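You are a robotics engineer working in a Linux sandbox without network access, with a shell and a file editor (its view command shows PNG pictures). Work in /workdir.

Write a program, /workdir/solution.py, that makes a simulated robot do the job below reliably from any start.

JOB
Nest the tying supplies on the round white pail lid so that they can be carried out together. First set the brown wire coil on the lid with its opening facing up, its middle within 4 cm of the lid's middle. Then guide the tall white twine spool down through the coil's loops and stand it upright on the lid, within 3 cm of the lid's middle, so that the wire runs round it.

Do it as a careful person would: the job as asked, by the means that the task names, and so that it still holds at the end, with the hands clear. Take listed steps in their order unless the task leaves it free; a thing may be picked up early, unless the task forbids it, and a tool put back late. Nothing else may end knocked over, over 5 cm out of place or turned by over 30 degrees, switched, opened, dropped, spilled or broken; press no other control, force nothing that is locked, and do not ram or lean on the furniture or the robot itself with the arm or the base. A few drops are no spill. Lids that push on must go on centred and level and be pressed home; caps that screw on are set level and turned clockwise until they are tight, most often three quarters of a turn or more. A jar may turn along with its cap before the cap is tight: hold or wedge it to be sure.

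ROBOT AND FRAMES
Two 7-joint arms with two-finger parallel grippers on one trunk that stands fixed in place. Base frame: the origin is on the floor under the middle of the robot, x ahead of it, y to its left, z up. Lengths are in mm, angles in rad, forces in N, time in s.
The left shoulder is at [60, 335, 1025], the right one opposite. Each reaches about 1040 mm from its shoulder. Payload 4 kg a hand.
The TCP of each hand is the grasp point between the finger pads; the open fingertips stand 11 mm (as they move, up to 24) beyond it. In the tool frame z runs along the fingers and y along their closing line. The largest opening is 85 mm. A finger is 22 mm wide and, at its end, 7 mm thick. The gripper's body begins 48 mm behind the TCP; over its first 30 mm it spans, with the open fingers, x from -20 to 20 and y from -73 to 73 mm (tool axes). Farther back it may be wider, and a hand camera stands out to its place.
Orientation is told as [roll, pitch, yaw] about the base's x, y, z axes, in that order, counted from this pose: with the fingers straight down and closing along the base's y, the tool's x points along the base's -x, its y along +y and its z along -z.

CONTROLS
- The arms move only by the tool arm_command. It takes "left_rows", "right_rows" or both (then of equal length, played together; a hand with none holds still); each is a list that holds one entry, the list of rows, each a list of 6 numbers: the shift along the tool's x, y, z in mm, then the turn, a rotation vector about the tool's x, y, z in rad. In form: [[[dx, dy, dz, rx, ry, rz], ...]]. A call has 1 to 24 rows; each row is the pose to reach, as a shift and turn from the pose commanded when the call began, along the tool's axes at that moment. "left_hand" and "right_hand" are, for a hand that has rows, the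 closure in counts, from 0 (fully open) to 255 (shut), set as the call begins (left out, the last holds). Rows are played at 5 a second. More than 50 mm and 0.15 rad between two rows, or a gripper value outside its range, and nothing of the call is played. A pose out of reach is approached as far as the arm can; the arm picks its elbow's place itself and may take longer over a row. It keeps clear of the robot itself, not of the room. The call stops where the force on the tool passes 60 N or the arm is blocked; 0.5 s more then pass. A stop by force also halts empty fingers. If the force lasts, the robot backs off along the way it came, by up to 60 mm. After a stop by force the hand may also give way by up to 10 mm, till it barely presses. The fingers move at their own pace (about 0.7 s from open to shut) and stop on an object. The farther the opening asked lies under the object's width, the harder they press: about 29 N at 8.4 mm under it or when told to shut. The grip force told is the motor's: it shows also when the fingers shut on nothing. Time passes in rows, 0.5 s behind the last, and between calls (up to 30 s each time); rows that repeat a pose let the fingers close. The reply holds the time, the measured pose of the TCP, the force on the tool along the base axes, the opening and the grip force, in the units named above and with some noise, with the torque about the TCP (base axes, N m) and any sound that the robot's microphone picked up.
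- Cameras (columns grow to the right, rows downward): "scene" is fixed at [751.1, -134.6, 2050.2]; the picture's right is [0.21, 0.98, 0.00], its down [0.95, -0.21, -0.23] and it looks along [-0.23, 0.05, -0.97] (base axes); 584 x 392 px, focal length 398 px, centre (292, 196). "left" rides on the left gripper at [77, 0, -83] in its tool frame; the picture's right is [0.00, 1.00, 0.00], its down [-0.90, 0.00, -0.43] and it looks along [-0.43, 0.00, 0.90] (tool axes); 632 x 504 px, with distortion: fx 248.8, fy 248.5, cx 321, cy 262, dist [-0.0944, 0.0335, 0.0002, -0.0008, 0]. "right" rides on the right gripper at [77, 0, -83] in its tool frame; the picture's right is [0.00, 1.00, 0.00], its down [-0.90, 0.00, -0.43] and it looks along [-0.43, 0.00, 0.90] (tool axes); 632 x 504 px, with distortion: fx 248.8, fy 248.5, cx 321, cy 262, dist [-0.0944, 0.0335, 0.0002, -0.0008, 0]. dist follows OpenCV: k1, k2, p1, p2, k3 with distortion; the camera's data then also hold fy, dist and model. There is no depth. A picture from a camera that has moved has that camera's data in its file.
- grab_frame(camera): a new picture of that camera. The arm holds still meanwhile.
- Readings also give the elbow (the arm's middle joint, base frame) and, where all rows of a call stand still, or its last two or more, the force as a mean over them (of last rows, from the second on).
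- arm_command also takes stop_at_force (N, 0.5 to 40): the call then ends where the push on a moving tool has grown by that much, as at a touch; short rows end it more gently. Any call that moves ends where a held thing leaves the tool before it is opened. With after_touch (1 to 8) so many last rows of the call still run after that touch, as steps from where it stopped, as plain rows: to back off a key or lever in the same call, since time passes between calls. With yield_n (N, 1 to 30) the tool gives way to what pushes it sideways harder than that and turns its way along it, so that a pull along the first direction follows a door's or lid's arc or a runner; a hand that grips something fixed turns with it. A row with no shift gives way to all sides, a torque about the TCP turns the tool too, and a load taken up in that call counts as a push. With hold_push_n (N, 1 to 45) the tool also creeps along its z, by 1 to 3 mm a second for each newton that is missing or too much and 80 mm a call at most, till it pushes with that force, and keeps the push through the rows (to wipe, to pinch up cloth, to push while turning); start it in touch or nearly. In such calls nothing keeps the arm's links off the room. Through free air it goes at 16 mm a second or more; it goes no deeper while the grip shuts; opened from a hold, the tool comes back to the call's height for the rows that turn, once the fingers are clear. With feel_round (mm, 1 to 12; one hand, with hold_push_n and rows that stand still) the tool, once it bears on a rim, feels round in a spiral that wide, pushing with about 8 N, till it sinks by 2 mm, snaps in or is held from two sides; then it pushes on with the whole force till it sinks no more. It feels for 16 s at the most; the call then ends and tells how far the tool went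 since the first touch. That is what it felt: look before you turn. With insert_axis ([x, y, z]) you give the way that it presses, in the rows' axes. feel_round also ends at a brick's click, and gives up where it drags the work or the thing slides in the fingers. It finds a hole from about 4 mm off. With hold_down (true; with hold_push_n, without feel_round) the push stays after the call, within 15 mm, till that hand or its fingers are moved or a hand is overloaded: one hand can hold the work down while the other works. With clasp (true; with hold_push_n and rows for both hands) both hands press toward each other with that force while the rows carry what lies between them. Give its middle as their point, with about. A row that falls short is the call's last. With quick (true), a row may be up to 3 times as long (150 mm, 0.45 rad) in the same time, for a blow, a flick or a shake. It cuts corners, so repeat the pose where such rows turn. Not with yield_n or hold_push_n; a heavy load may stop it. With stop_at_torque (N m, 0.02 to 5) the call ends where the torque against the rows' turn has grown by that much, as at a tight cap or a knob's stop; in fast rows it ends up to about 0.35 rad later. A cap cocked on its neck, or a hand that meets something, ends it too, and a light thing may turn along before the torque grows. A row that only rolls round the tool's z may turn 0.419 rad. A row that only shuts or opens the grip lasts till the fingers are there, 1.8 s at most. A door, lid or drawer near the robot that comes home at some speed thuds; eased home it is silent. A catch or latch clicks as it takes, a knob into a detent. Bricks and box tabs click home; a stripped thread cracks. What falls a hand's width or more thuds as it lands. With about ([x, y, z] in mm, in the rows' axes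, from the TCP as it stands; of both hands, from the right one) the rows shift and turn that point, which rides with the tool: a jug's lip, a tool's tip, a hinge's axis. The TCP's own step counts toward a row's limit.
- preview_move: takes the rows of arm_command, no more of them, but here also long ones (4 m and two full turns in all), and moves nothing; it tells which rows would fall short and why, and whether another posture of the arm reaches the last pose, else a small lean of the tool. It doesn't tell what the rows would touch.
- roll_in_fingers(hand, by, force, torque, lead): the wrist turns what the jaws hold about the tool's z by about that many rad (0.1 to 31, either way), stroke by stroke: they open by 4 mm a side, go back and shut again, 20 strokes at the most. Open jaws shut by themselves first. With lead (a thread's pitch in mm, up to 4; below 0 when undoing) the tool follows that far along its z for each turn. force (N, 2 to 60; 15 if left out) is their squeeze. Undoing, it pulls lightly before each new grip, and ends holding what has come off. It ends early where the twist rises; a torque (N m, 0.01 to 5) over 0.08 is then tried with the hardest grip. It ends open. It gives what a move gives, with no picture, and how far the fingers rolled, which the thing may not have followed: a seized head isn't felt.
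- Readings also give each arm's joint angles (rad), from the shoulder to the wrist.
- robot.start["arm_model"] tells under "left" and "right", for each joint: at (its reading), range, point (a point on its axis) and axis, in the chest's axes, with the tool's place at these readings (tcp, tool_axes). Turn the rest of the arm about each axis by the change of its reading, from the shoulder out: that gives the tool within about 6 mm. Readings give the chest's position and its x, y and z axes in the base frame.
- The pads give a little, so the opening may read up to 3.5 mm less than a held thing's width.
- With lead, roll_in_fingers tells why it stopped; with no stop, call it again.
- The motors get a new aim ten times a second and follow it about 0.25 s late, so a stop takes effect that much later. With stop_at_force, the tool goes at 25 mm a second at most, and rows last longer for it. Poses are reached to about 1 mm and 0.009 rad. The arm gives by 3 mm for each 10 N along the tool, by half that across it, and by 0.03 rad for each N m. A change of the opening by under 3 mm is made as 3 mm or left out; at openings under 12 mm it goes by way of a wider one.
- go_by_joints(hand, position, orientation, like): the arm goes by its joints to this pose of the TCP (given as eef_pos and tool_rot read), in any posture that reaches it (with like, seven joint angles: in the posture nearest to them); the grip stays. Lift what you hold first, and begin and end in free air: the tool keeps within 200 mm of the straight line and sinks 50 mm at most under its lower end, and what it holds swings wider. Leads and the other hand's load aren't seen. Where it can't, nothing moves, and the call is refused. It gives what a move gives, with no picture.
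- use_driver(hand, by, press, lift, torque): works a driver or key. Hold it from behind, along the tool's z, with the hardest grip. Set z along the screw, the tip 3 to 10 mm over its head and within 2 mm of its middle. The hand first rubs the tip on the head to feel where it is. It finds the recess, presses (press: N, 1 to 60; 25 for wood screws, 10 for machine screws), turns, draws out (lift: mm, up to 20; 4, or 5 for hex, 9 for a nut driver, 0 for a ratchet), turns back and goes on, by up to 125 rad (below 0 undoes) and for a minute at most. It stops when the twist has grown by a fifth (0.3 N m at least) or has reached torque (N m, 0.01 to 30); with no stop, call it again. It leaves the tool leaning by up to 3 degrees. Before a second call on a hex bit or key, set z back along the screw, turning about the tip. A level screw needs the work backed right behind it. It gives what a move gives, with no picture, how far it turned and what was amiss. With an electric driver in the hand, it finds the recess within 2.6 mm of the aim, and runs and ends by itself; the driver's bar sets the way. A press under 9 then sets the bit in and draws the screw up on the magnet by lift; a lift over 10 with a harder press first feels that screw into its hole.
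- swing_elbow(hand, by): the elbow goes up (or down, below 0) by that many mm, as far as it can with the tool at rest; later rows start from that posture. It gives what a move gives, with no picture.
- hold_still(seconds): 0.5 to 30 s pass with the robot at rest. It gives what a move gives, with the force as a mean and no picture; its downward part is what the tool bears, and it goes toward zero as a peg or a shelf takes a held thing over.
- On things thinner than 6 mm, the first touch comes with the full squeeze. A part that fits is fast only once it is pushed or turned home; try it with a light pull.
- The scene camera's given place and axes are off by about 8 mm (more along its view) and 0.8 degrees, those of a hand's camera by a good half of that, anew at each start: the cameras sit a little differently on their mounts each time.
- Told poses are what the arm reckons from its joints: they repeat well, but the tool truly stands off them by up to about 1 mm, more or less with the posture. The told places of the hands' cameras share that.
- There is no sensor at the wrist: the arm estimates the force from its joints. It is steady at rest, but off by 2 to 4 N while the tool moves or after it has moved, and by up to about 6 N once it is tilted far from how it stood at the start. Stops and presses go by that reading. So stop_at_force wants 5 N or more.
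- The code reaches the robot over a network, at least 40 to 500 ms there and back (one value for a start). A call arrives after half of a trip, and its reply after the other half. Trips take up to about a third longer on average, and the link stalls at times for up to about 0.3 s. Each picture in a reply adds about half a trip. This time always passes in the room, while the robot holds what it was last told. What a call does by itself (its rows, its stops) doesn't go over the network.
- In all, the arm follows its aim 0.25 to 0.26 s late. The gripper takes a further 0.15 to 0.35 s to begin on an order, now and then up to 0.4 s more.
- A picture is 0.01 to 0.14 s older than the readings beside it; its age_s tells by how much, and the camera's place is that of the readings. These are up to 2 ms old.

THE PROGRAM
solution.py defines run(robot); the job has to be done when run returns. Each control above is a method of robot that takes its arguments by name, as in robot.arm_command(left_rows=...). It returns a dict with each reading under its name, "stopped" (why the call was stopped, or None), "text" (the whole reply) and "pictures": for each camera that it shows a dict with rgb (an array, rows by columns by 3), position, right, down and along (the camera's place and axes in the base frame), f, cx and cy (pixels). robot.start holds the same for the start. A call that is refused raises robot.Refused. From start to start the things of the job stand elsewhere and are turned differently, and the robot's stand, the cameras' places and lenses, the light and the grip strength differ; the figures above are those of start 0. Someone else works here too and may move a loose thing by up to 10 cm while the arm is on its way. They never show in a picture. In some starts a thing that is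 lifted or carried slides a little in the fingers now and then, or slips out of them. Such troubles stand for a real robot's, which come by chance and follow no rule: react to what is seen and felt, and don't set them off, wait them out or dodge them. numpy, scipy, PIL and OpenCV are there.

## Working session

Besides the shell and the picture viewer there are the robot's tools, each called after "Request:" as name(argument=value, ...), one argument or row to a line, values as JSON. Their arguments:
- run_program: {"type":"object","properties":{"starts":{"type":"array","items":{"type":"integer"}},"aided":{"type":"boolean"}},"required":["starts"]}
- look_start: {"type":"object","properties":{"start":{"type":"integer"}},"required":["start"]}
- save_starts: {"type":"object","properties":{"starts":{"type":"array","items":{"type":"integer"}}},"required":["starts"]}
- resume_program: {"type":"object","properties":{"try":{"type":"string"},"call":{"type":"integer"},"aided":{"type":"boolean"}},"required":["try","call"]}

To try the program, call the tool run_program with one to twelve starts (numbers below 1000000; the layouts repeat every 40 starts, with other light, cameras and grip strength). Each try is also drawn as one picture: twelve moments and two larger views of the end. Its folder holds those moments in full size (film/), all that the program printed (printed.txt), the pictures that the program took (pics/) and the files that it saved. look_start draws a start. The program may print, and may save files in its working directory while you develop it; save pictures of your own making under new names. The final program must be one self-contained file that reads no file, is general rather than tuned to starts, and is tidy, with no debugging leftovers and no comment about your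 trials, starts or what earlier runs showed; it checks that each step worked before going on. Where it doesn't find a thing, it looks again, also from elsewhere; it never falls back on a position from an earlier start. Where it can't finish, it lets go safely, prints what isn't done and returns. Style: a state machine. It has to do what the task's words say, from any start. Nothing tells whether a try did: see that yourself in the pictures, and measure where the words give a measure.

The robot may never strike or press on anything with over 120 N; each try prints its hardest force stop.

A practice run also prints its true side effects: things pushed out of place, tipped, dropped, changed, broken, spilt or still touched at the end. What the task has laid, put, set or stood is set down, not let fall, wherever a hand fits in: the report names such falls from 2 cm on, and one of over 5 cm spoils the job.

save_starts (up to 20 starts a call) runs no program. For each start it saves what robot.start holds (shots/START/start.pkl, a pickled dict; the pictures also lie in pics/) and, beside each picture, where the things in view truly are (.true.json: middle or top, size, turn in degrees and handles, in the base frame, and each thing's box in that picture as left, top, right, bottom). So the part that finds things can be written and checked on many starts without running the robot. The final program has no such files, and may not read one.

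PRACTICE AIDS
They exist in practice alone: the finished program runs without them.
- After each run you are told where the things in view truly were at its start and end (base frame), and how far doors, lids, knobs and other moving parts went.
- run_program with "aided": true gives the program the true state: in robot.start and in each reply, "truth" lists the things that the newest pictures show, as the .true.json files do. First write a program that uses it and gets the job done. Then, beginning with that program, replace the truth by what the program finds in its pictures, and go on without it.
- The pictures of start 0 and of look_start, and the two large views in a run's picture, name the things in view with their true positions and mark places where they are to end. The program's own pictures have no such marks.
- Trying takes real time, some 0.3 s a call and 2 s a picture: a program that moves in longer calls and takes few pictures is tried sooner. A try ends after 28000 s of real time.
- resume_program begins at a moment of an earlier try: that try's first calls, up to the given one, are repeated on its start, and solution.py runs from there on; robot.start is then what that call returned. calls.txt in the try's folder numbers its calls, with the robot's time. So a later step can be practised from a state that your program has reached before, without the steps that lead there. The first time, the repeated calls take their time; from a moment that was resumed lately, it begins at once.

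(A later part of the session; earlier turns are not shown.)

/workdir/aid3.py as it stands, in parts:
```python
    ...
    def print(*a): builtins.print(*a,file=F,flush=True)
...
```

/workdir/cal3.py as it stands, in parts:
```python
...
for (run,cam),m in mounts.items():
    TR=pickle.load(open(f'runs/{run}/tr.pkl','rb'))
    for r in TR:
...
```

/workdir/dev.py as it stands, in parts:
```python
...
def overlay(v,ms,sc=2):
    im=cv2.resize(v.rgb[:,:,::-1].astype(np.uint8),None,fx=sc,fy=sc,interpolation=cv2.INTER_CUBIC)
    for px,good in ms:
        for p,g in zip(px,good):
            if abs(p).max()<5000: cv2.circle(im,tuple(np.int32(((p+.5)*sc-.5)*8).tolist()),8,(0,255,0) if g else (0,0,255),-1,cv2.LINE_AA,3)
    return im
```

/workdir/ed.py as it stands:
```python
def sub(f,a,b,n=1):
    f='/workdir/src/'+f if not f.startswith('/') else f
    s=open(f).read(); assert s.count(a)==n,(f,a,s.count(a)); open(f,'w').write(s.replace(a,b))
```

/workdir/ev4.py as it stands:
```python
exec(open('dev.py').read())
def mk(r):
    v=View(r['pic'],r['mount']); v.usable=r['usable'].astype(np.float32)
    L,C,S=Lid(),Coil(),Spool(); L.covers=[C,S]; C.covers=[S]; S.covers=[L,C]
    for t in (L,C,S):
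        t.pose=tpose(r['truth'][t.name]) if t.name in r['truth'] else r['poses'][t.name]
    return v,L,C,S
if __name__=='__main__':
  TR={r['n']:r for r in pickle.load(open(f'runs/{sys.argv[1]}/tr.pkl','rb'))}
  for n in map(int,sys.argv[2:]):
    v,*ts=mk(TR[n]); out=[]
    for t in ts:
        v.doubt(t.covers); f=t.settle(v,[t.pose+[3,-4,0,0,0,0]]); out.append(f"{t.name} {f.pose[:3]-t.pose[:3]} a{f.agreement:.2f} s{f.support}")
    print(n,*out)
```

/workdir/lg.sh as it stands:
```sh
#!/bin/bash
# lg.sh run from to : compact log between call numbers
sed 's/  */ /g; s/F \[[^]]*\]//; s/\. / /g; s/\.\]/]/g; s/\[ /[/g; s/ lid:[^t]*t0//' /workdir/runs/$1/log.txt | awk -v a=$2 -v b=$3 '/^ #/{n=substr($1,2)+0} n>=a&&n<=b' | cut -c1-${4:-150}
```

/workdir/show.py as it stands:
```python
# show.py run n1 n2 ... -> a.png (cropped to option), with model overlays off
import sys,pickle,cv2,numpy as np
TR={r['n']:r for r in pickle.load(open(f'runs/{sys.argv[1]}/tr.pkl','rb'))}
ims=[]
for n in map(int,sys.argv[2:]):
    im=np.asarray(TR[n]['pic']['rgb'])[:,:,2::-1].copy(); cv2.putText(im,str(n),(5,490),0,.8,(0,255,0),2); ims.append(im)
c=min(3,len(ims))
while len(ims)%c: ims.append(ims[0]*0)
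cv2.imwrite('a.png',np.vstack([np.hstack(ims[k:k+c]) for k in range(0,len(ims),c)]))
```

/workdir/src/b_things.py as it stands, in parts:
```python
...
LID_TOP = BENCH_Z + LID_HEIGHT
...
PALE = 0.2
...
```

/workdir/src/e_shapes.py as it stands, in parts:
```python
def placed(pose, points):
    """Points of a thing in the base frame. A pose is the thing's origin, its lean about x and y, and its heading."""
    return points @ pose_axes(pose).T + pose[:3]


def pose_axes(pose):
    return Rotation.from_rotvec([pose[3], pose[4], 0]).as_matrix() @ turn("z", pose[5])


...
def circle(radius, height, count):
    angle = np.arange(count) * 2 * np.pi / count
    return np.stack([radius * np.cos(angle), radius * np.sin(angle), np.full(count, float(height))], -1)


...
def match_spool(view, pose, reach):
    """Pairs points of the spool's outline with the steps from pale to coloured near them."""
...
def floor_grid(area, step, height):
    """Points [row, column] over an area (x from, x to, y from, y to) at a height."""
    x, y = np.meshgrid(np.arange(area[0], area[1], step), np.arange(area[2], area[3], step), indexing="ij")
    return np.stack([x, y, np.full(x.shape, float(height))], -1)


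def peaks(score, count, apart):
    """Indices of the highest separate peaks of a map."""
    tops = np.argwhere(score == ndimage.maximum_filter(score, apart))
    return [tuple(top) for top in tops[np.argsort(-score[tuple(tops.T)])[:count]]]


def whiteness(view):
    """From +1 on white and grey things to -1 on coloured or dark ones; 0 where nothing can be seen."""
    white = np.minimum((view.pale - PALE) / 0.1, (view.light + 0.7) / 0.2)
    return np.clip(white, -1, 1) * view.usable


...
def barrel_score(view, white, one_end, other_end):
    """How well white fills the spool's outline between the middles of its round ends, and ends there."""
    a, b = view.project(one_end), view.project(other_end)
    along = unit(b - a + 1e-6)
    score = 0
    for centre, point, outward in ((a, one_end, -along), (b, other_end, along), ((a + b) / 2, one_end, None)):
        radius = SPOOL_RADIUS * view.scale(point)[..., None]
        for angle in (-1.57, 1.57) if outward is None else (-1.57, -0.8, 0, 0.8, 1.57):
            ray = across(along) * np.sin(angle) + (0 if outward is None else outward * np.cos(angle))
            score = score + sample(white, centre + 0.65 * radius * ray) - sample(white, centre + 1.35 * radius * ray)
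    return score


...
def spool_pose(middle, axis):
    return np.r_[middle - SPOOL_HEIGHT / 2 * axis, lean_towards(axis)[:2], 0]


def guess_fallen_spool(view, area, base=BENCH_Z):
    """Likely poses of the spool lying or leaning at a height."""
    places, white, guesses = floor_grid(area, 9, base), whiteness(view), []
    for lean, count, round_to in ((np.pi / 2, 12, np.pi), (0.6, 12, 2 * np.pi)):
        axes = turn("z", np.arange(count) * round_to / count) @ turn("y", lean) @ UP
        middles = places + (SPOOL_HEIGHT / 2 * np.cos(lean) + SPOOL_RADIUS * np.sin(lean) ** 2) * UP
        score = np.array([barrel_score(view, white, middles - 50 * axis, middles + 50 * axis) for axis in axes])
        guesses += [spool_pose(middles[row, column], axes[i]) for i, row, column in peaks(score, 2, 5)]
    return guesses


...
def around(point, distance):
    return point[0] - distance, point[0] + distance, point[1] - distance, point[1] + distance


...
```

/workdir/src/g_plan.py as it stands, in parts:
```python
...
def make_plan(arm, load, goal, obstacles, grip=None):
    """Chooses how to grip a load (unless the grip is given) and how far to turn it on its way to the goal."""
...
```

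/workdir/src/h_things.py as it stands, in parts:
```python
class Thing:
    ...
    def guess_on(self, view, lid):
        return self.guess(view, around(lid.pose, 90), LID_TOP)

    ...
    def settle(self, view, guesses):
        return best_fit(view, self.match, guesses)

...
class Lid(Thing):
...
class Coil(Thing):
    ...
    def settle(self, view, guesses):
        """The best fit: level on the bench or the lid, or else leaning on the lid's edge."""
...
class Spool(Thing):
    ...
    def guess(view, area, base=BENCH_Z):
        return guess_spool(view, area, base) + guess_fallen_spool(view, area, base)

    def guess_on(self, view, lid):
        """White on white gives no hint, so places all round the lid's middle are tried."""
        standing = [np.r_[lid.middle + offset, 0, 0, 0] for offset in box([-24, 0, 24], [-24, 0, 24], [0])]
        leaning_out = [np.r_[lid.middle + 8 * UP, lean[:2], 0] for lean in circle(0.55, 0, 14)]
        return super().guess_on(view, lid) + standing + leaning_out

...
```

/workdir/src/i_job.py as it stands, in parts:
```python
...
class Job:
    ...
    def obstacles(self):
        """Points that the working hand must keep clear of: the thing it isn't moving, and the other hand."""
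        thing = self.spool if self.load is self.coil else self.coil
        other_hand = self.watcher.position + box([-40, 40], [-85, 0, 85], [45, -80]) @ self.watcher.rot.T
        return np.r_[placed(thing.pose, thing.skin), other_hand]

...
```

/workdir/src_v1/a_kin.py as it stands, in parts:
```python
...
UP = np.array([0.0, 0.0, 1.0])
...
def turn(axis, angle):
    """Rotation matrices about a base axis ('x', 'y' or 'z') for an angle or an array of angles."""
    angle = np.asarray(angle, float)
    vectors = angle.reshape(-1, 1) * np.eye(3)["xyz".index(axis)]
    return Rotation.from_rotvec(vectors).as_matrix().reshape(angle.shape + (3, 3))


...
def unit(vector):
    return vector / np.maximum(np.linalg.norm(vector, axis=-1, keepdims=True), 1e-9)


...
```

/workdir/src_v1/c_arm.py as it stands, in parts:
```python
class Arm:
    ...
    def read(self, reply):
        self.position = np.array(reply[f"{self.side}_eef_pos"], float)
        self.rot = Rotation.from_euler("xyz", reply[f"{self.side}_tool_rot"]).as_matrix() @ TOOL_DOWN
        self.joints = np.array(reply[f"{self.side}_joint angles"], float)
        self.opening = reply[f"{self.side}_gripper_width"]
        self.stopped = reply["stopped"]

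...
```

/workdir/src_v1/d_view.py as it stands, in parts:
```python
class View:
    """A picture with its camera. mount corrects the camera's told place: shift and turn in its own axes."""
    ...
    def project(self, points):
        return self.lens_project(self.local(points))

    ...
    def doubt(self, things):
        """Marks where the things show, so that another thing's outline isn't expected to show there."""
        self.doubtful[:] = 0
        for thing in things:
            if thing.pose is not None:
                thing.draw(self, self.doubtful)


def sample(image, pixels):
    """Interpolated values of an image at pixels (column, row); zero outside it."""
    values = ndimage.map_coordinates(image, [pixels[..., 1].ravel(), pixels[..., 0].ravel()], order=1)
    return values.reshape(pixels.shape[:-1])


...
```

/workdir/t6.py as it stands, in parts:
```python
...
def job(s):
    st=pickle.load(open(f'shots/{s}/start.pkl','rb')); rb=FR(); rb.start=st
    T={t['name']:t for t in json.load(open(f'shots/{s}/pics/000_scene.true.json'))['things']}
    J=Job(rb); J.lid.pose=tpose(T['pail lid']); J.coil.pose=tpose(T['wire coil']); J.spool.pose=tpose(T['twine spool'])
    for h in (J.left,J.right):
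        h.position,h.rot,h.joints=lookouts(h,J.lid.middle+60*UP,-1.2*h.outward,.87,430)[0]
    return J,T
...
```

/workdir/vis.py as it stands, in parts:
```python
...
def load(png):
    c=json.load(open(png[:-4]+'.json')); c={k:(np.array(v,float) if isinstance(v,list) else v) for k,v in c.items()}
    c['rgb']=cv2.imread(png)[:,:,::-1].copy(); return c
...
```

```bash
cd /workdir && python3 show.py 017_start11 57 58 60 62 64 66; ./lg.sh 017_start23 42 60 150
```

```text
 #42 arm_c left t105 [449.3 26.4 1194.4] w 79.9  
ALIGN spool left
 #43 arm_c left t107 [449.6 237.2 1194 ] w 79.9  
 #44 arm_c left t108 [449.5 156.5 1194 ] w 85.3  ['heard: thud']
 #45 arm_c left t110 [449.5 157 1244.5] w 85.3  
 #46 arm_c left t112 [449.6 157.1 1244.3] w 0.0  
 FAULT ('drop', 'spool', (0, 150, 0), (0, -20, 0))
RECOVER spool left
 #47 arm_c left t113 [449.6 157.1 1244.3] w 0.0  
 #48 arm_c left t115 [449.6 157.1 1244.3] w 85.0  
 #49 arm_c left t117 [423.4 257.8 1304.4] w 85.0  
CHECK spool left
 #50 go_by left t120 [340.5 307.2 1126 ] w 85.0  
 #51 look right coil:[450 21 957] y-109 t0 spool:[443 220 948] y95 t0
 see lid (449,22,860 l0 h0) a1.00 s67 
 see coil (451,23,884 l0 h-109) a1.00 s140 
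FIND_LOAD spool left
 #52 go_by left t127 [303.4 222.6 1140.3] w 85.0  
 #53 look left coil:[450 21 957] y-109 t0 spool:[443 220 948] y95 t0
 see spool (446,219,860 l0 h0) a0.93 s83 
CHOOSE_GRIP spool left
 plan (array([0 , 0 , 126.6]), array([0.2, -0.8, -0.5]), 0, array([-0.9, 0.1, -0.2, 1.9, -0.9, 1.7, 2.2]))
APPROACH spool left
 #54 go_by left t137 [380.4 285.8 1149.7] w 85.0  
 #55 arm_c left t139 [420.1 319 1046.4] w 85.0  
 #56 look left coil:[450 21 957] y-109 t0 spool:[443 220 948] y95 t0
 see spool (444,220,860 l0 h0) a0.90 s72 
 #57 arm_c left t141 [430.6 270.2 1017.3] w 85.0  
 #58 look left coil:[450 21 957] y-109 t0 spool:[443 220 948] y95 t0
 see spool (443,220,860 l0 h-0) a0.94 s68 
 #59 arm_c left t144 [444.2 220.3 986.5] w 85.0  
PICK_UP spool left
 #60 arm_c left t146 [444.1 220.3 986.5] w 79.2  
```

View /workdir/a.png

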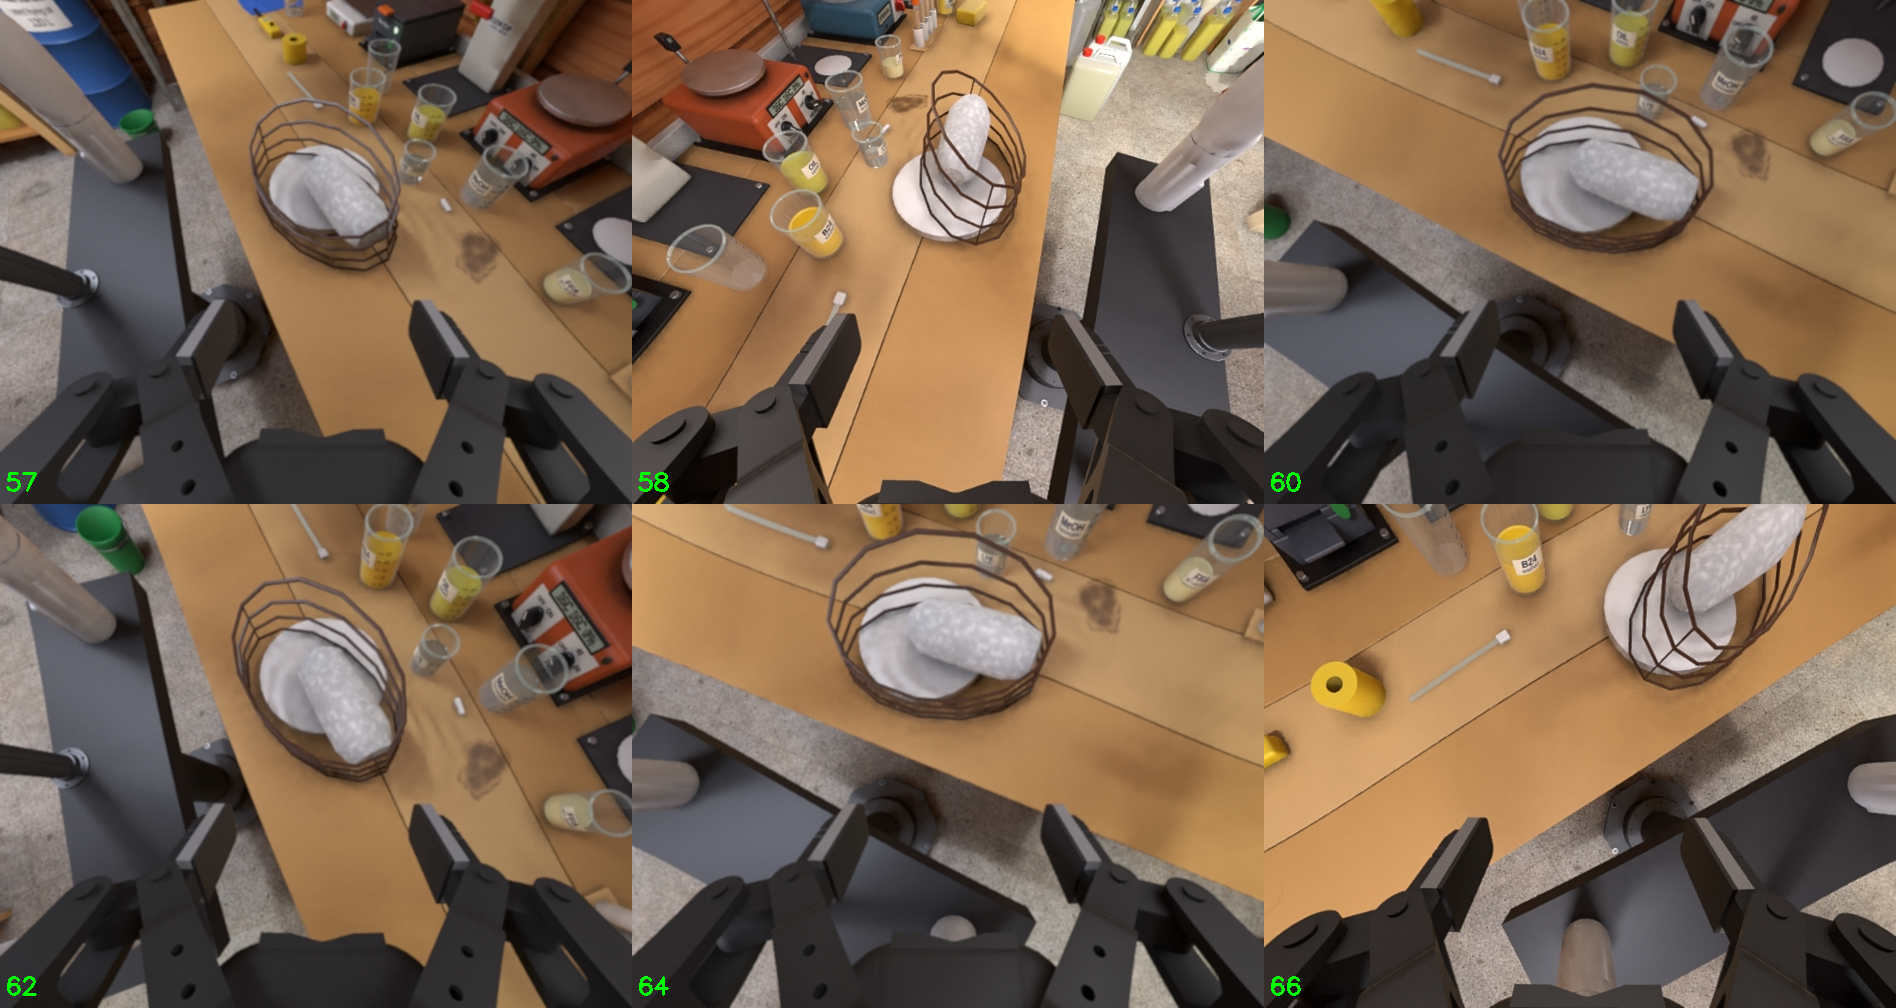

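```bash
cd /workdir && cat dev.py; cat t9.py; cat ed.py edj.py
```

```text
import glob,pickle,json,sys,os
for f in sorted(glob.glob('/workdir/src/[a-z]_*.py')): exec(compile(open(f).read(),f,'exec'))
np.set_printoptions(suppress=True,precision=2,linewidth=170)
def tpose(t):
    z={'wire coil':860+(t['centre'][2]-933),'pail lid':860+(t['centre'][2]-872),'twine spool':860+(t['centre'][2]-947)}[t['name']]
    if abs(z-884)<1.5: z=884
    if abs(z-860)<1.5: z=860
    return np.r_[t['centre'][:2],z,0,0,np.radians(t['yaw'])]
def loadpic(png):
    c=json.load(open(png[:-4]+'.json')); c['rgb']=cv2.imread(png)[:,:,::-1].copy(); return c
def overlay(v,ms,sc=2):
    im=cv2.resize(v.rgb[:,:,::-1].astype(np.uint8),None,fx=sc,fy=sc,interpolation=cv2.INTER_CUBIC)
    for px,good in ms:
        for p,g in zip(px,good):
            if abs(p).max()<5000: cv2.circle(im,tuple(np.int32(((p+.5)*sc-.5)*8).tolist()),8,(0,255,0) if g else (0,0,255),-1,cv2.LINE_AA,3)
    return im
# clearance of the low spool path from other things + plans for a lying spool
exec(open('t6.py').read().split("if __name__")[0])
import time
for s in (24,3,18,8,27):
    J,T=job(s); J.coil.pose=np.r_[J.lid.middle,0,0,1.5]; J.load=J.spool; J.worker=J.left; m=np.r_[J.spool.pose[:2],900]; out=[]
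    t0=time.time()
    for az in range(0,360,30):
        J.spool.pose=spool_pose(m,turn('z',np.radians(az))@[1,0,0]); p=make_plan(J.left,J.spool,J.goal,J.obstacles())
        k=''
        if p is None: J.spool_home=np.r_[m[:2],860]; k='P'; p=make_plan(J.left,J.spool,J.spool_home,J.obstacles())
        if p is not None and p.grip.axes[2,0]<0: k+='F'
        out.append(f"{az}:-" if p is None else f"{az}:{k}t{np.degrees(np.arccos(-p.grip.axes[2,2])):.0f}s{np.degrees(p.swing):.0f}")
    print(s,*out,round(time.time()-t0))
def sub(f,a,b,n=1):
    f='/workdir/src/'+f if not f.startswith('/') else f
    s=open(f).read(); assert s.count(a)==n,(f,a,s.count(a)); open(f,'w').write(s.replace(a,b))
def rep(name,new,f='i_job.py'):
    f='/workdir/src/'+f; s=open(f).read()
    assert s.count(f'    def {name}(')==1
    a=s.index(f'    def {name}(')
    b=min(x for x in (s.find('\n    def ',a+5),s.find('\n    # ',a+5),s.find('\n    @',a+5),s.find('\n\ndef ',a),s.find('\n\nclass ',a),len(s)) if x>0)
    open(f,'w').write(s[:a]+new.strip('\n')+'\n'+s[b:])
```

```bash
cd /workdir && cat t6.py | head -30; cat > t11.py <<'E'
exec(open('dev.py').read())
TR={r['n']:r for r in pickle.load(open('runs/017_start11/tr.pkl','rb'))}
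def view(r):
    v=View(r['pic'],r['mount']); v.usable=r['usable'].astype(np.float32); return v
ims=[]
for n in (57,58,60,62,64,66,68):
    r=TR[n]; v=view(r); lid,coil=Lid(),Coil(); sp=Spool(coil); lid.pose=TR[60]['poses']['lid']; coil.pose=TR[60]['poses']['coil']; sp.covers=[lid,coil]
    v.doubt(sp.covers)
    gs=[spool_pose(lid.middle+40*UP+d*a,a) for a in circle(1,0,14) for d in (30,80)]
    f=sp.settle(v,gs); print(n,placed(f.pose,87.5*UP),pose_axes(f.pose)[:,2],round(f.agreement,2),f.support)
    p,fo,no,g,se=match_spool(v,f.pose,3); ims.append(cv2.resize(overlay(v,[(v.project(placed(f.pose,p)),g)]),None,fx=.5,fy=.5))
cv2.imwrite('a.png',np.vstack([np.hstack(ims[:3]),np.hstack(ims[3:6])]))
E
python3 t11.py
```

```text
exec(open('dev.py').read())
class FR: pass
def job(s):
    st=pickle.load(open(f'shots/{s}/start.pkl','rb')); rb=FR(); rb.start=st
    T={t['name']:t for t in json.load(open(f'shots/{s}/pics/000_scene.true.json'))['things']}
    J=Job(rb); J.lid.pose=tpose(T['pail lid']); J.coil.pose=tpose(T['wire coil']); J.spool.pose=tpose(T['twine spool'])
    for h in (J.left,J.right):
        h.position,h.rot,h.joints=lookouts(h,J.lid.middle+60*UP,-1.2*h.outward,.87,430)[0]
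    return J,T
if __name__=='__main__':
  for s in range(30):
    J,T=job(s); print(s,'coil',J.coil.pose[:2],round(np.degrees(J.coil.pose[5])),'lid',J.lid.pose[:2],'spool',J.spool.pose[:2],J.right.kin.shoulder.round())
  J,T=job(0); arm=J.right; load=J.coil; load.pose=np.r_[761,-361,860,0,0,np.radians(67)]
  side, depth, lean, flip = grid(np.arange(7, 14), [4, 14, 24], np.radians(np.arange(-60, 61, 15)), [1, -1])
  offset, axes = coil_grip(side, depth, lean, flip); cl=hand_clearance(offset, axes, coil_wire(np.arange(8) / 8)[0])
  taken=holding(Grip(offset,axes),load.pose[:3],pose_axes(load.pose))
  r1=arm.kin.ease([taken])[0]; r2=arm.kin.ease([backed(*taken),taken])[0]; r3=arm.kin.ease([raised(arm,*backed(*taken)),backed(*taken),taken])[0]
  for i in np.argsort(-r3+100*(cl<3))[:16]: print(side[i],depth[i],round(np.degrees(lean[i])),flip[i],cl[i].round(),r1[i].round(2),r2[i].round(2),r3[i].round(2))
57 [482.94 -99.2  963.8 ] [-0.71 -0.56  0.43] 0.83 41
58 [ 513.92 -125.53  929.22] [ 0.16 -0.99  0.04] 0.85 66
60 [477.98 -68.88 955.14] [-0.6  -0.69  0.4 ] 0.85 36
62 [479.13 -50.2  946.93] [-0.95 -0.22  0.24] 0.83 38
64 [473.86 -70.04 965.5 ] [-0.84 -0.14  0.52] 0.85 42
66 [469.7   -7.53 958.77] [-0.71  0.56  0.42] 0.81 41
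68 [517.96 -64.07 947.93] [ 0.37 -0.86  0.36] 0.85 34
```

```bash
cd /workdir && cat > t11.py <<'E'
exec(open('t6.py').read().split("if __name__")[0])
TR={r['n']:r for r in pickle.load(open('runs/017_start11/tr.pkl','rb'))}
def view(r):
    v=View(r['pic'],r['mount']); v.usable=r['usable'].astype(np.float32); return v
ims=[]
tp=spool_pose(np.array([515,-125,924.]),unit(np.array([.16,-.99,0.0])))
for n in (57,58,60,62,64,66,68):
    r=TR[n]; v=view(r); lid,coil=Lid(),Coil(); sp=Spool(coil); lid.pose=TR[60]['poses']['lid']; coil.pose=TR[60]['poses']['coil']; sp.covers=[lid,coil]
    v.doubt(sp.covers)
    f=sp.settle(v,[tp]); print(n,placed(f.pose,87.5*UP),pose_axes(f.pose)[:,2],round(f.agreement,2),f.support)
    p,fo,no,g,se=match_spool(v,f.pose,3); ims.append(cv2.resize(overlay(v,[(v.project(placed(f.pose,p)),g)]),None,fx=.5,fy=.5))
cv2.imwrite('a.png',np.vstack([np.hstack(ims[:3]),np.hstack(ims[3:6])]))
J,T=job(11); J.load=J.spool; J.spool.pose=tp; J.coil.pose=coil.pose; J.lid.pose=lid.pose; J.spool_home=np.r_[398,305,860.]
for J.worker in (J.left,J.right):
    for g in (J.lid.middle,J.spool_home): print(J.worker.side,make_plan(J.worker,J.spool,g,J.obstacles()))
E
python3 t11.py
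```

```text
57 [ 510.91 -131.4   934.66] [ 0.15 -0.99  0.06] 0.85 49
58 [ 511.51 -117.67  930.65] [ 0.17 -0.98  0.09] 0.84 59
60 [ 510.5  -125.86  932.72] [ 0.17 -0.99  0.02] 0.85 61
62 [ 514.87 -124.4   932.41] [ 0.09 -0.99  0.07] 0.85 37
64 [ 510.88 -125.59  931.37] [ 0.17 -0.98  0.02] 0.85 48
66 [ 510.86 -115.33  931.73] [ 0.13 -0.98  0.13] 0.85 51
68 [ 513.64 -125.17  930.73] [ 0.15 -0.99  0.09] 0.84 58
left None
left None
right None
right None
```

```bash
cd /workdir && cp -r src src_v2 && python3 - <<'E'
from ed import sub
sub('e_shapes.py','''    """From +1 on white and grey things to -1 on coloured or dark ones; 0 where nothing can be seen."""
    white = np.minimum((view.pale - PALE) / 0.1, (view.light + 0.7) / 0.2)
    return np.clip(white, -1, 1) * view.usable''','''    """From +1 on white and grey things to -1 on coloured or dark ones; 0 where nothing can be seen."""
    white = np.minimum((view.pale - PALE) / 0.1, (view.light + 0.7) / 0.2)
    return np.clip(white, -1, 1) * view.usable''')
sub('e_shapes.py','places, white, guesses = floor_grid(area, 9, base), whiteness(view), []','places, white, guesses = floor_grid(area, 9, base), whiteness(view) * (1 - view.doubtful), []')
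E
cat > t11.py <<'E'
exec(open('t6.py').read().split("if __name__")[0])
import time
TR={r['n']:r for r in pickle.load(open('runs/017_start11/tr.pkl','rb'))}
def view(r):
    v=View(r['pic'],r['mount']); v.usable=r['usable'].astype(np.float32); return v
ims=[]
for n in (57,58,60,62,64,66,68,70):
    r=TR[n]; v=view(r); lid,coil=Lid(),Coil(); sp=Spool(coil); lid.pose=TR[60]['poses']['lid']; coil.pose=TR[60]['poses']['coil']; sp.covers=[lid,coil]
    v.doubt(sp.covers); t=time.time()
    gs=sp.guess(v,around(lid.pose,180))+sp.guess_on(v,lid)
    f=sp.settle(v,gs); print(n,placed(f.pose,87.5*UP),pose_axes(f.pose)[:,2],round(f.agreement,2),f.support,len(gs),round(time.time()-t,1))
    for g in guess_fallen_spool(v,around(lid.pose,120),LID_TOP)[:2]: print('      ',placed(g,87.5*UP),pose_axes(g)[:,2])
E
python3 t11.py
```

```text
57 [ 443.82 -139.72  947.5 ] [-0. -0.  1.] 1.0 30 39 1.2
       [625.68 -67.17 924.  ] [-0.97  0.26  0.  ]
       [ 589.68 -148.17  924.  ] [0.71 0.71 0.  ]
58 [454.34 -77.27 964.56] [0.41 0.42 0.81] 0.8 49 39 1.1
       [625.68 -49.17 924.  ] [-0.87  0.5   0.  ]
       [ 490.68 -166.17  924.  ] [-0.97  0.26  0.  ]
60 [434.16 -61.91 947.5 ] [ 0. -0.  1.] 1.0 37 39 1.1
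       [ 598.68 -121.17  924.  ] [0.87 0.5  0.  ]
       [ 463.68 -157.17  924.  ] [-0.87  0.5   0.  ]
62 [ 522.12 -170.81  947.5 ] [-0. -0.  1.] 0.85 35 39 1.2
       [ 544.68 -166.17  924.  ] [0.71 0.71 0.  ]
       [ 490.68 -157.17  924.  ] [-0.97  0.26  0.  ]
64 [479.75 -88.59 965.89] [-0.29 -0.43  0.85] 0.85 35 39 1.2
       [ 616.68 -139.17  924.  ] [0.71 0.71 0.  ]
       [ 526.68 -130.17  924.  ] [0.26 0.97 0.  ]
66 [ 523.74 -173.16  923.79] [-0.29  0.9   0.34] 0.73 42 39 1.0
       [ 481.68 -148.17  924.  ] [1. 0. 0.]
       [ 526.68 -166.17  924.  ] [0. 1. 0.]
68 [ 513.61 -125.16  930.8 ] [ 0.15 -0.99  0.09] 0.84 58 39 1.1
       [ 535.68 -139.17  924.  ] [0.5  0.87 0.  ]
       [ 499.68 -139.17  924.  ] [-0.5   0.87  0.  ]
70 [ 519.23 -165.41  923.28] [-0.09  0.95  0.3 ] 0.72 55 39 1.1
       [ 508.68 -157.17  924.  ] [-0.26  0.97  0.  ]
       [ 535.68 -157.17  924.  ] [0.26 0.97 0.  ]
```

```bash
cd /workdir && cat > t12.py <<'E'
exec(open('dev.py').read())
def view(r):
    v=View(r['pic'],r['mount']); v.usable=r['usable'].astype(np.float32); return v
rows=[]
for run,n in [('017_start11',60),('017_start11',62),('017_start11',57),('016_start2',-1),('016_start12',-1),('016_start24',-1),('016_start26',-1),('016_start4',-1),('017_start9',-1),('017_start14',-1),('017_start17',-1),('017_start20',-1)]:
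    L=pickle.load(open(f'runs/{run}/tr.pkl','rb')); r=L[-1] if n<0 else [x for x in L if x['n']==n][0]
    v=view(r); c=v.project(r['poses']['lid'][:3]+60*UP).astype(int); x0,y0=max(c[0]-110,0),max(c[1]-110,0)
    cut=lambda a:cv2.resize(a[y0:y0+220,x0:x0+220],(220,220))
    w=whiteness(v)>0.5
    p=v.pale-np.median(cut(v.pale)[cut(w.astype(np.uint8))>0])
    a=cut(v.rgb[...,::-1]).astype(np.uint8)
    b=cv2.applyColorMap(np.uint8(np.clip(128+cut(cv2.GaussianBlur(p,(0,0),1.5))*1500,0,255)),cv2.COLORMAP_JET)
    rows.append(np.hstack([a,b]))
cv2.imwrite('a.png',np.vstack([np.hstack(rows[k:k+3]) for k in range(0,12,3)]))
E
python3 t12.py
```

```text
(no output)
```

View /workdir/a.png

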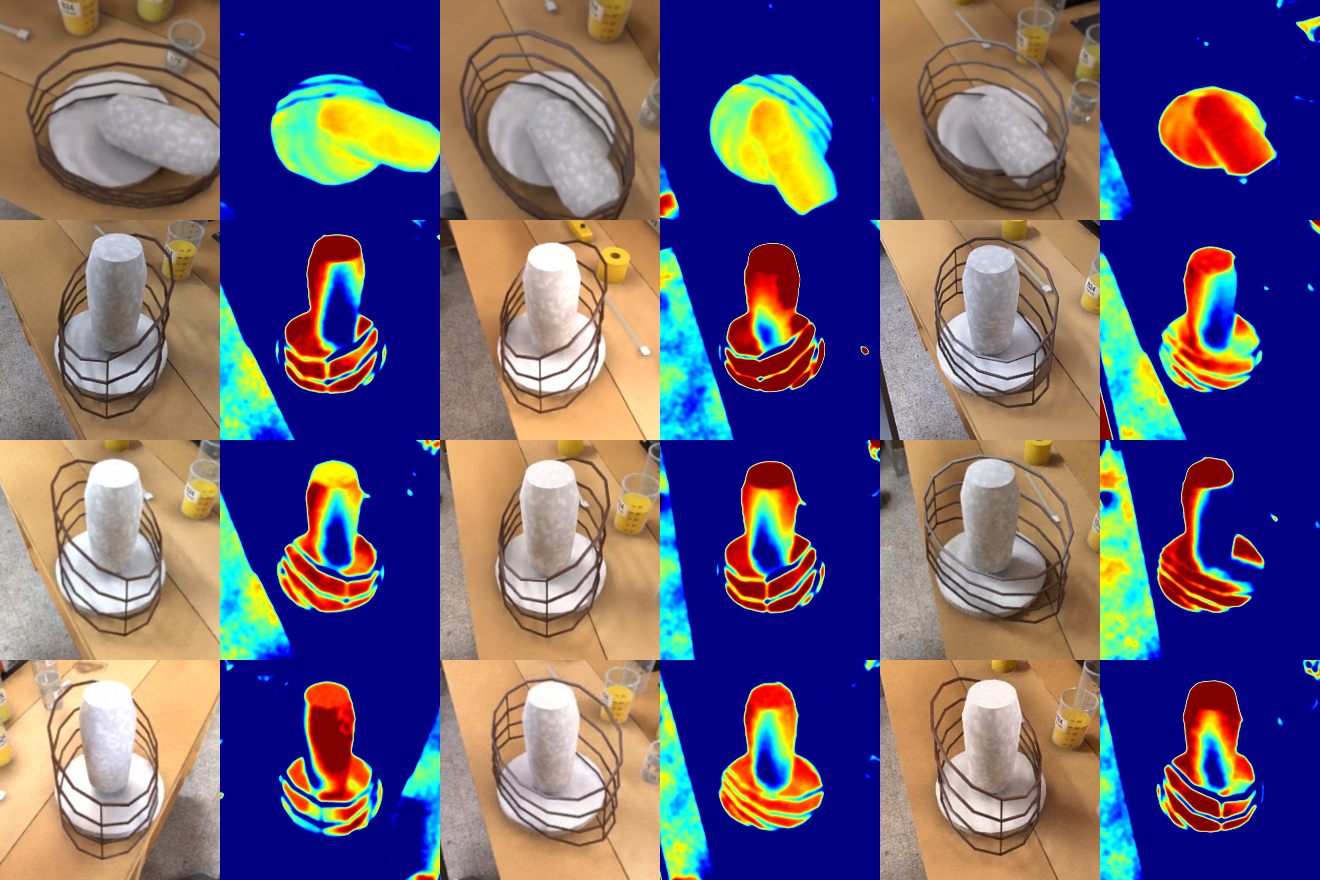

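```bash
cd /workdir && python3 - <<'E'
from ed import sub
sub('e_shapes.py','''            score = score + sample(white, centre + 0.65 * radius * ray) - sample(white, centre + 1.35 * radius * ray)''','''            score = score + sample(white, centre + 0.7 * radius * ray) * (1 - sample(white, centre + 1.3 * radius * ray))''')
E
python3 t11.py; cat ev1.py | head -40; cat ev5.py
```

```text
57 [ 514.09 -177.62  947.09] [-0.24 -0.48  0.84] 0.85 37 39 1.1
       [625.68 -94.17 924.  ] [0.97 0.26 0.  ]
       [598.68 -85.17 924.  ] [-0.97  0.26  0.  ]
58 [ 511.12 -117.11  930.8 ] [ 0.17 -0.98  0.1 ] 0.81 57 39 1.1
       [ 517.68 -139.17  924.  ] [-0.26  0.97  0.  ]
       [625.68 -49.17 924.  ] [-0.87  0.5   0.  ]
60 [434.27 -61.82 947.5 ] [ 0. -0.  1.] 1.0 36 39 1.2
       [ 598.68 -121.17  924.  ] [0.87 0.5  0.  ]
       [ 526.68 -130.17  924.  ] [0.26 0.97 0.  ]
62 [ 515.12 -124.69  932.25] [ 0.09 -0.99  0.07] 0.85 37 39 1.1
       [ 499.68 -139.17  924.  ] [-0.71  0.71  0.  ]
       [ 517.68 -112.17  924.  ] [0. 1. 0.]
64 [421.03 -91.82 971.5 ] [-0. -0.  1.] 1.0 43 39 1.1
       [ 508.68 -112.17  924.  ] [-0.26  0.97  0.  ]
       [ 580.68 -166.17  924.  ] [0.97 0.26 0.  ]
66 [ 523.74 -173.16  923.79] [-0.29  0.9   0.34] 0.73 42 39 1.1
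       [ 535.68 -148.17  924.  ] [0.26 0.97 0.  ]
       [ 562.68 -157.17  924.  ] [1. 0. 0.]
68 [ 513.6  -125.15  930.82] [ 0.15 -0.99  0.09] 0.84 58 39 1.1
       [ 499.68 -139.17  924.  ] [-0.5   0.87  0.  ]
       [ 535.68 -139.17  924.  ] [0.5  0.87 0.  ]
70 [ 519.18 -164.9   923.57] [-0.09  0.95  0.3 ] 0.74 58 39 1.1
       [ 517.68 -166.17  924.  ] [0. 1. 0.]
       [400.68 -94.17 924.  ] [-0.97  0.26  0.  ]
exec(open('dev.py').read())
import time
class FR: pass
AREA=(250,900,-750,750)
G={'wire coil':(guess_coil,match_coil),'pail lid':(guess_lid,match_lid),'twine spool':(guess_spool,match_spool)}
for s in range(30):
    st=pickle.load(open(f'shots/{s}/start.pkl','rb')); rb=FR(); rb.start=st
    T={t['name']:t for t in json.load(open(f'shots/{s}/pics/000_scene.true.json'))['things']}
    v=View(st['pictures']['scene'])
    for side in('left','right'): hide_arm(v,Arm(rb,side))
    out=[]; t0=time.time()
    for n,(g,m) in G.items():
        fs=sorted([fit(v,m,p,np.array([50,50,10,.005,.005,.3])) for p in g(v,AREA)],key=lambda f:-f.agreement*f.support); f=fs[0]; tp=tpose(T[n])
        o=[x for x in fs if np.linalg.norm(x.pose[:2]-f.pose[:2])>40]
        out.append(f"{n[:4]} d{np.linalg.norm(f.pose[:2]-tp[:2]):4.0f} "+(f"y{np.degrees(wrap(f.pose[5]-tp[5])):4.0f} " if n=='wire coil' else '')+f"a{f.agreement:.2f} s{f.support:3d}"+(f" ({o[0].agreement:.2f} {o[0].support:3d})" if o else ' '*11))
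    print(s,' | '.join(out),round(time.time()-t0,1))
# refit spool with the current code on stored pictures: area search round the true place
exec(open('ev4.py').read().split("def mk")[0])
import re,time
def mk(r):
    v=View(r['pic'],r['mount']); v.usable=r['usable'].astype(np.float32)
    L,C=Lid(),Coil(); S=Spool(C); L.covers=[C,S]; C.covers=[S]; S.covers=[L,C]
    for t in (L,C,S): t.pose=tpose(r['truth'][t.name]) if t.name in r['truth'] else r['poses'][t.name]
    return v,L,C,S
if __name__=='__main__':
  for d in sys.argv[1:]:
    d,_,ns=d.partition(':')
    for r in pickle.load(open(f'runs/{d}/tr.pkl','rb')):
        t=r['truth'].get('spool')
        if not t or ns and str(r['n']) not in ns.split(','): continue
        v,L,C,S=mk(r); c=np.array(t['centre'])
        if c[2]>980 or not v.sees(v.project(c[None]))[0] or np.linalg.norm(c-v.position)>620: continue
        t0=time.time(); v.doubt(S.covers); area=around(c+[40,-30,0],180)
        g=S.guess(v,area)+(S.guess(v,around(L.pose,90),LID_TOP) if inside(L.pose,area) else [])
        f=S.settle(v,g); ok=S.accept(f); S.pose=f.pose; e=S.middle-c
        if ns or not ok or np.linalg.norm(e)>6 or abs(np.degrees(lean_of(f.pose))-t['tilt'])>3:
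            print(d,r['n'],r['cam'],'true tilt',t['tilt'],'err',e.round(1),'axis',pose_axes(f.pose)[:,2],f"a{f.agreement:.2f} s{f.support}",ok,round(time.time()-t0,1))
```

```bash
cd /workdir && python3 - <<'E'
from ed import sub
sub('e_shapes.py','''    places, white, guesses = floor_grid(area, 9, base), whiteness(view) * (1 - view.doubtful), []
    for lean, count, round_to in ((np.pi / 2, 12, np.pi), (0.6, 12, 2 * np.pi)):
        axes = turn("z", np.arange(count) * round_to / count) @ turn("y", lean) @ UP''','''    places, white, guesses = floor_grid(area, 8, base), whiteness(view) * (1 - view.doubtful), []
    for lean, round_to, count in ((np.pi / 2, np.pi, 5), (0.6, 2 * np.pi, 2)):
        axes = turn("z", np.arange(16) * round_to / 16) @ turn("y", lean) @ UP''')
sub('e_shapes.py','peaks(score, 2, 5)]','peaks(score, count, 3)]')
E
python3 t11.py | grep -v '^   '; python3 ev5.py 013_start24 016_start2 016_start12 017_start9 017_start14 017_start23 016_start53 016_start26 2>&1 | tail -30
```

```text
57 [ 443.82 -139.72  947.5 ] [-0. -0.  1.] 1.0 30 45 1.5
58 [ 524.01 -181.1   925.3 ] [-0.23  0.89  0.39] 0.77 69 45 1.5
60 [ 507.14 -125.73  934.17] [ 0.21 -0.98  0.03] 0.85 53 45 1.5
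62 [ 514.66 -124.67  932.32] [ 0.1  -0.99  0.06] 0.85 37 45 1.5
64 [421.03 -91.82 971.5 ] [-0. -0.  1.] 1.0 43 45 1.4
66 [ 510.36 -114.49  932.33] [ 0.14 -0.98  0.13] 0.85 50 45 1.4
68 [ 515.38 -125.9   922.86] [ 0.11 -0.96  0.28] 0.83 54 45 1.5
70 [ 519.2  -165.31  923.33] [-0.09  0.95  0.3 ] 0.72 56 45 1.5
013_start24 33 left true tilt 0 err [12.4 -4.4  6.8] axis [-0.29  0.11  0.95] a0.81 s86 True 0.5
016_start12 39 right true tilt 0 err [ -0.1   7.3 -23.8] axis [-0.06 -0.42  0.9 ] a0.70 s46 True 0.5
017_start9 69 left true tilt 0 err [15.8 16.9  5.9] axis [-0.31 -0.32  0.89] a0.75 s79 True 0.5
017_start14 34 left true tilt 0 err [16.4 16.   8.1] axis [-0.32 -0.33  0.89] a0.76 s80 True 0.5
017_start14 75 right true tilt 0 err [2.1 2.9 0.5] axis [-0.  0.  1.] a0.91 s43 False 0.9
017_start14 76 left true tilt 0 err [ 2.2 -6.   0.5] axis [-0.  0.  1.] a0.94 s60 True 0.8
017_start23 29 left true tilt 0 err [ 6.  -0.8  0.5] axis [0. 0. 1.] a0.63 s57 True 0.5
017_start23 51 right true tilt 0 err [ 2.2  8.5 -0.5] axis [0. 0. 1.] a1.00 s78 True 0.9
017_start23 62 right true tilt 0 err [  0.9   4.8 -17.1] axis [-0.06 -0.32  0.94] a0.73 s49 True 0.8
017_start23 73 right true tilt 0 err [3.5 5.2 0.5] axis [-0.  0.  1.] a0.98 s51 True 0.9
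017_start23 74 right true tilt 0 err [3.7 5.4 0.5] axis [-0.  0.  1.] a0.98 s48 True 0.9
016_start26 32 left true tilt 0 err [13.6 -4.9  5.7] axis [-0.31  0.12  0.94] a0.78 s83 True 0.5
016_start26 48 right true tilt 0 err [3.4 5.7 0.5] axis [-0.  0.  1.] a0.98 s57 True 0.9
016_start26 49 right true tilt 0 err [3.3 5.3 0.5] axis [-0.  0.  1.] a0.96 s55 True 0.8
```

```bash
cd /workdir && cat > t13.py <<'E'
exec(open('t6.py').read().split("if __name__")[0])
D=[]
for s in range(30):
    T={t['name']:t for t in json.load(open(f'shots/{s}/pics/000_scene.true.json'))['things']}
    l,c,p=(np.array(T[n]['centre'][:2]) for n in ('pail lid','wire coil','twine spool'))
    D.append([*l,*c,*p,np.linalg.norm(l-c),np.linalg.norm(l-p)])
D=np.array(D); print(D.min(0).round()); print(D.max(0).round()); print(np.sort(D[:,-1]).round()); print(list(T))
E
python3 t13.py; cat faults.py
```

```text
[ 396. -110.  418. -539.  360.  209.  306.  212.]
[ 711.  235.  759. -110.  673.  593.  660.  613.]
[212. 214. 220. 232. 268. 279. 285. 295. 301. 304. 320. 328. 333. 352. 373. 392. 400. 409. 410. 435. 437. 440. 443. 451. 456. 460. 475. 477. 486. 613.]
['wire coil', 'pail lid', 'twine spool', 'lye beaker', 'magnetic stir bar', 'glass stirring rod', 'methanol beaker', 'fuel beaker', 'oil beaker', 'tag roll', 'catch beaker']
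import sys,json
def setf(d):
    out={}
    for s,f in d.items():
        T={t['name']:t for t in json.load(open(f'/workdir/shots/{s%40}/pics/000_scene.true.json'))['things']}
        out[int(T['wire coil']['centre'][0])]=f
    open('/workdir/solution.py','a').write(f"\n_FAULTS.update({out!r})\n")
```

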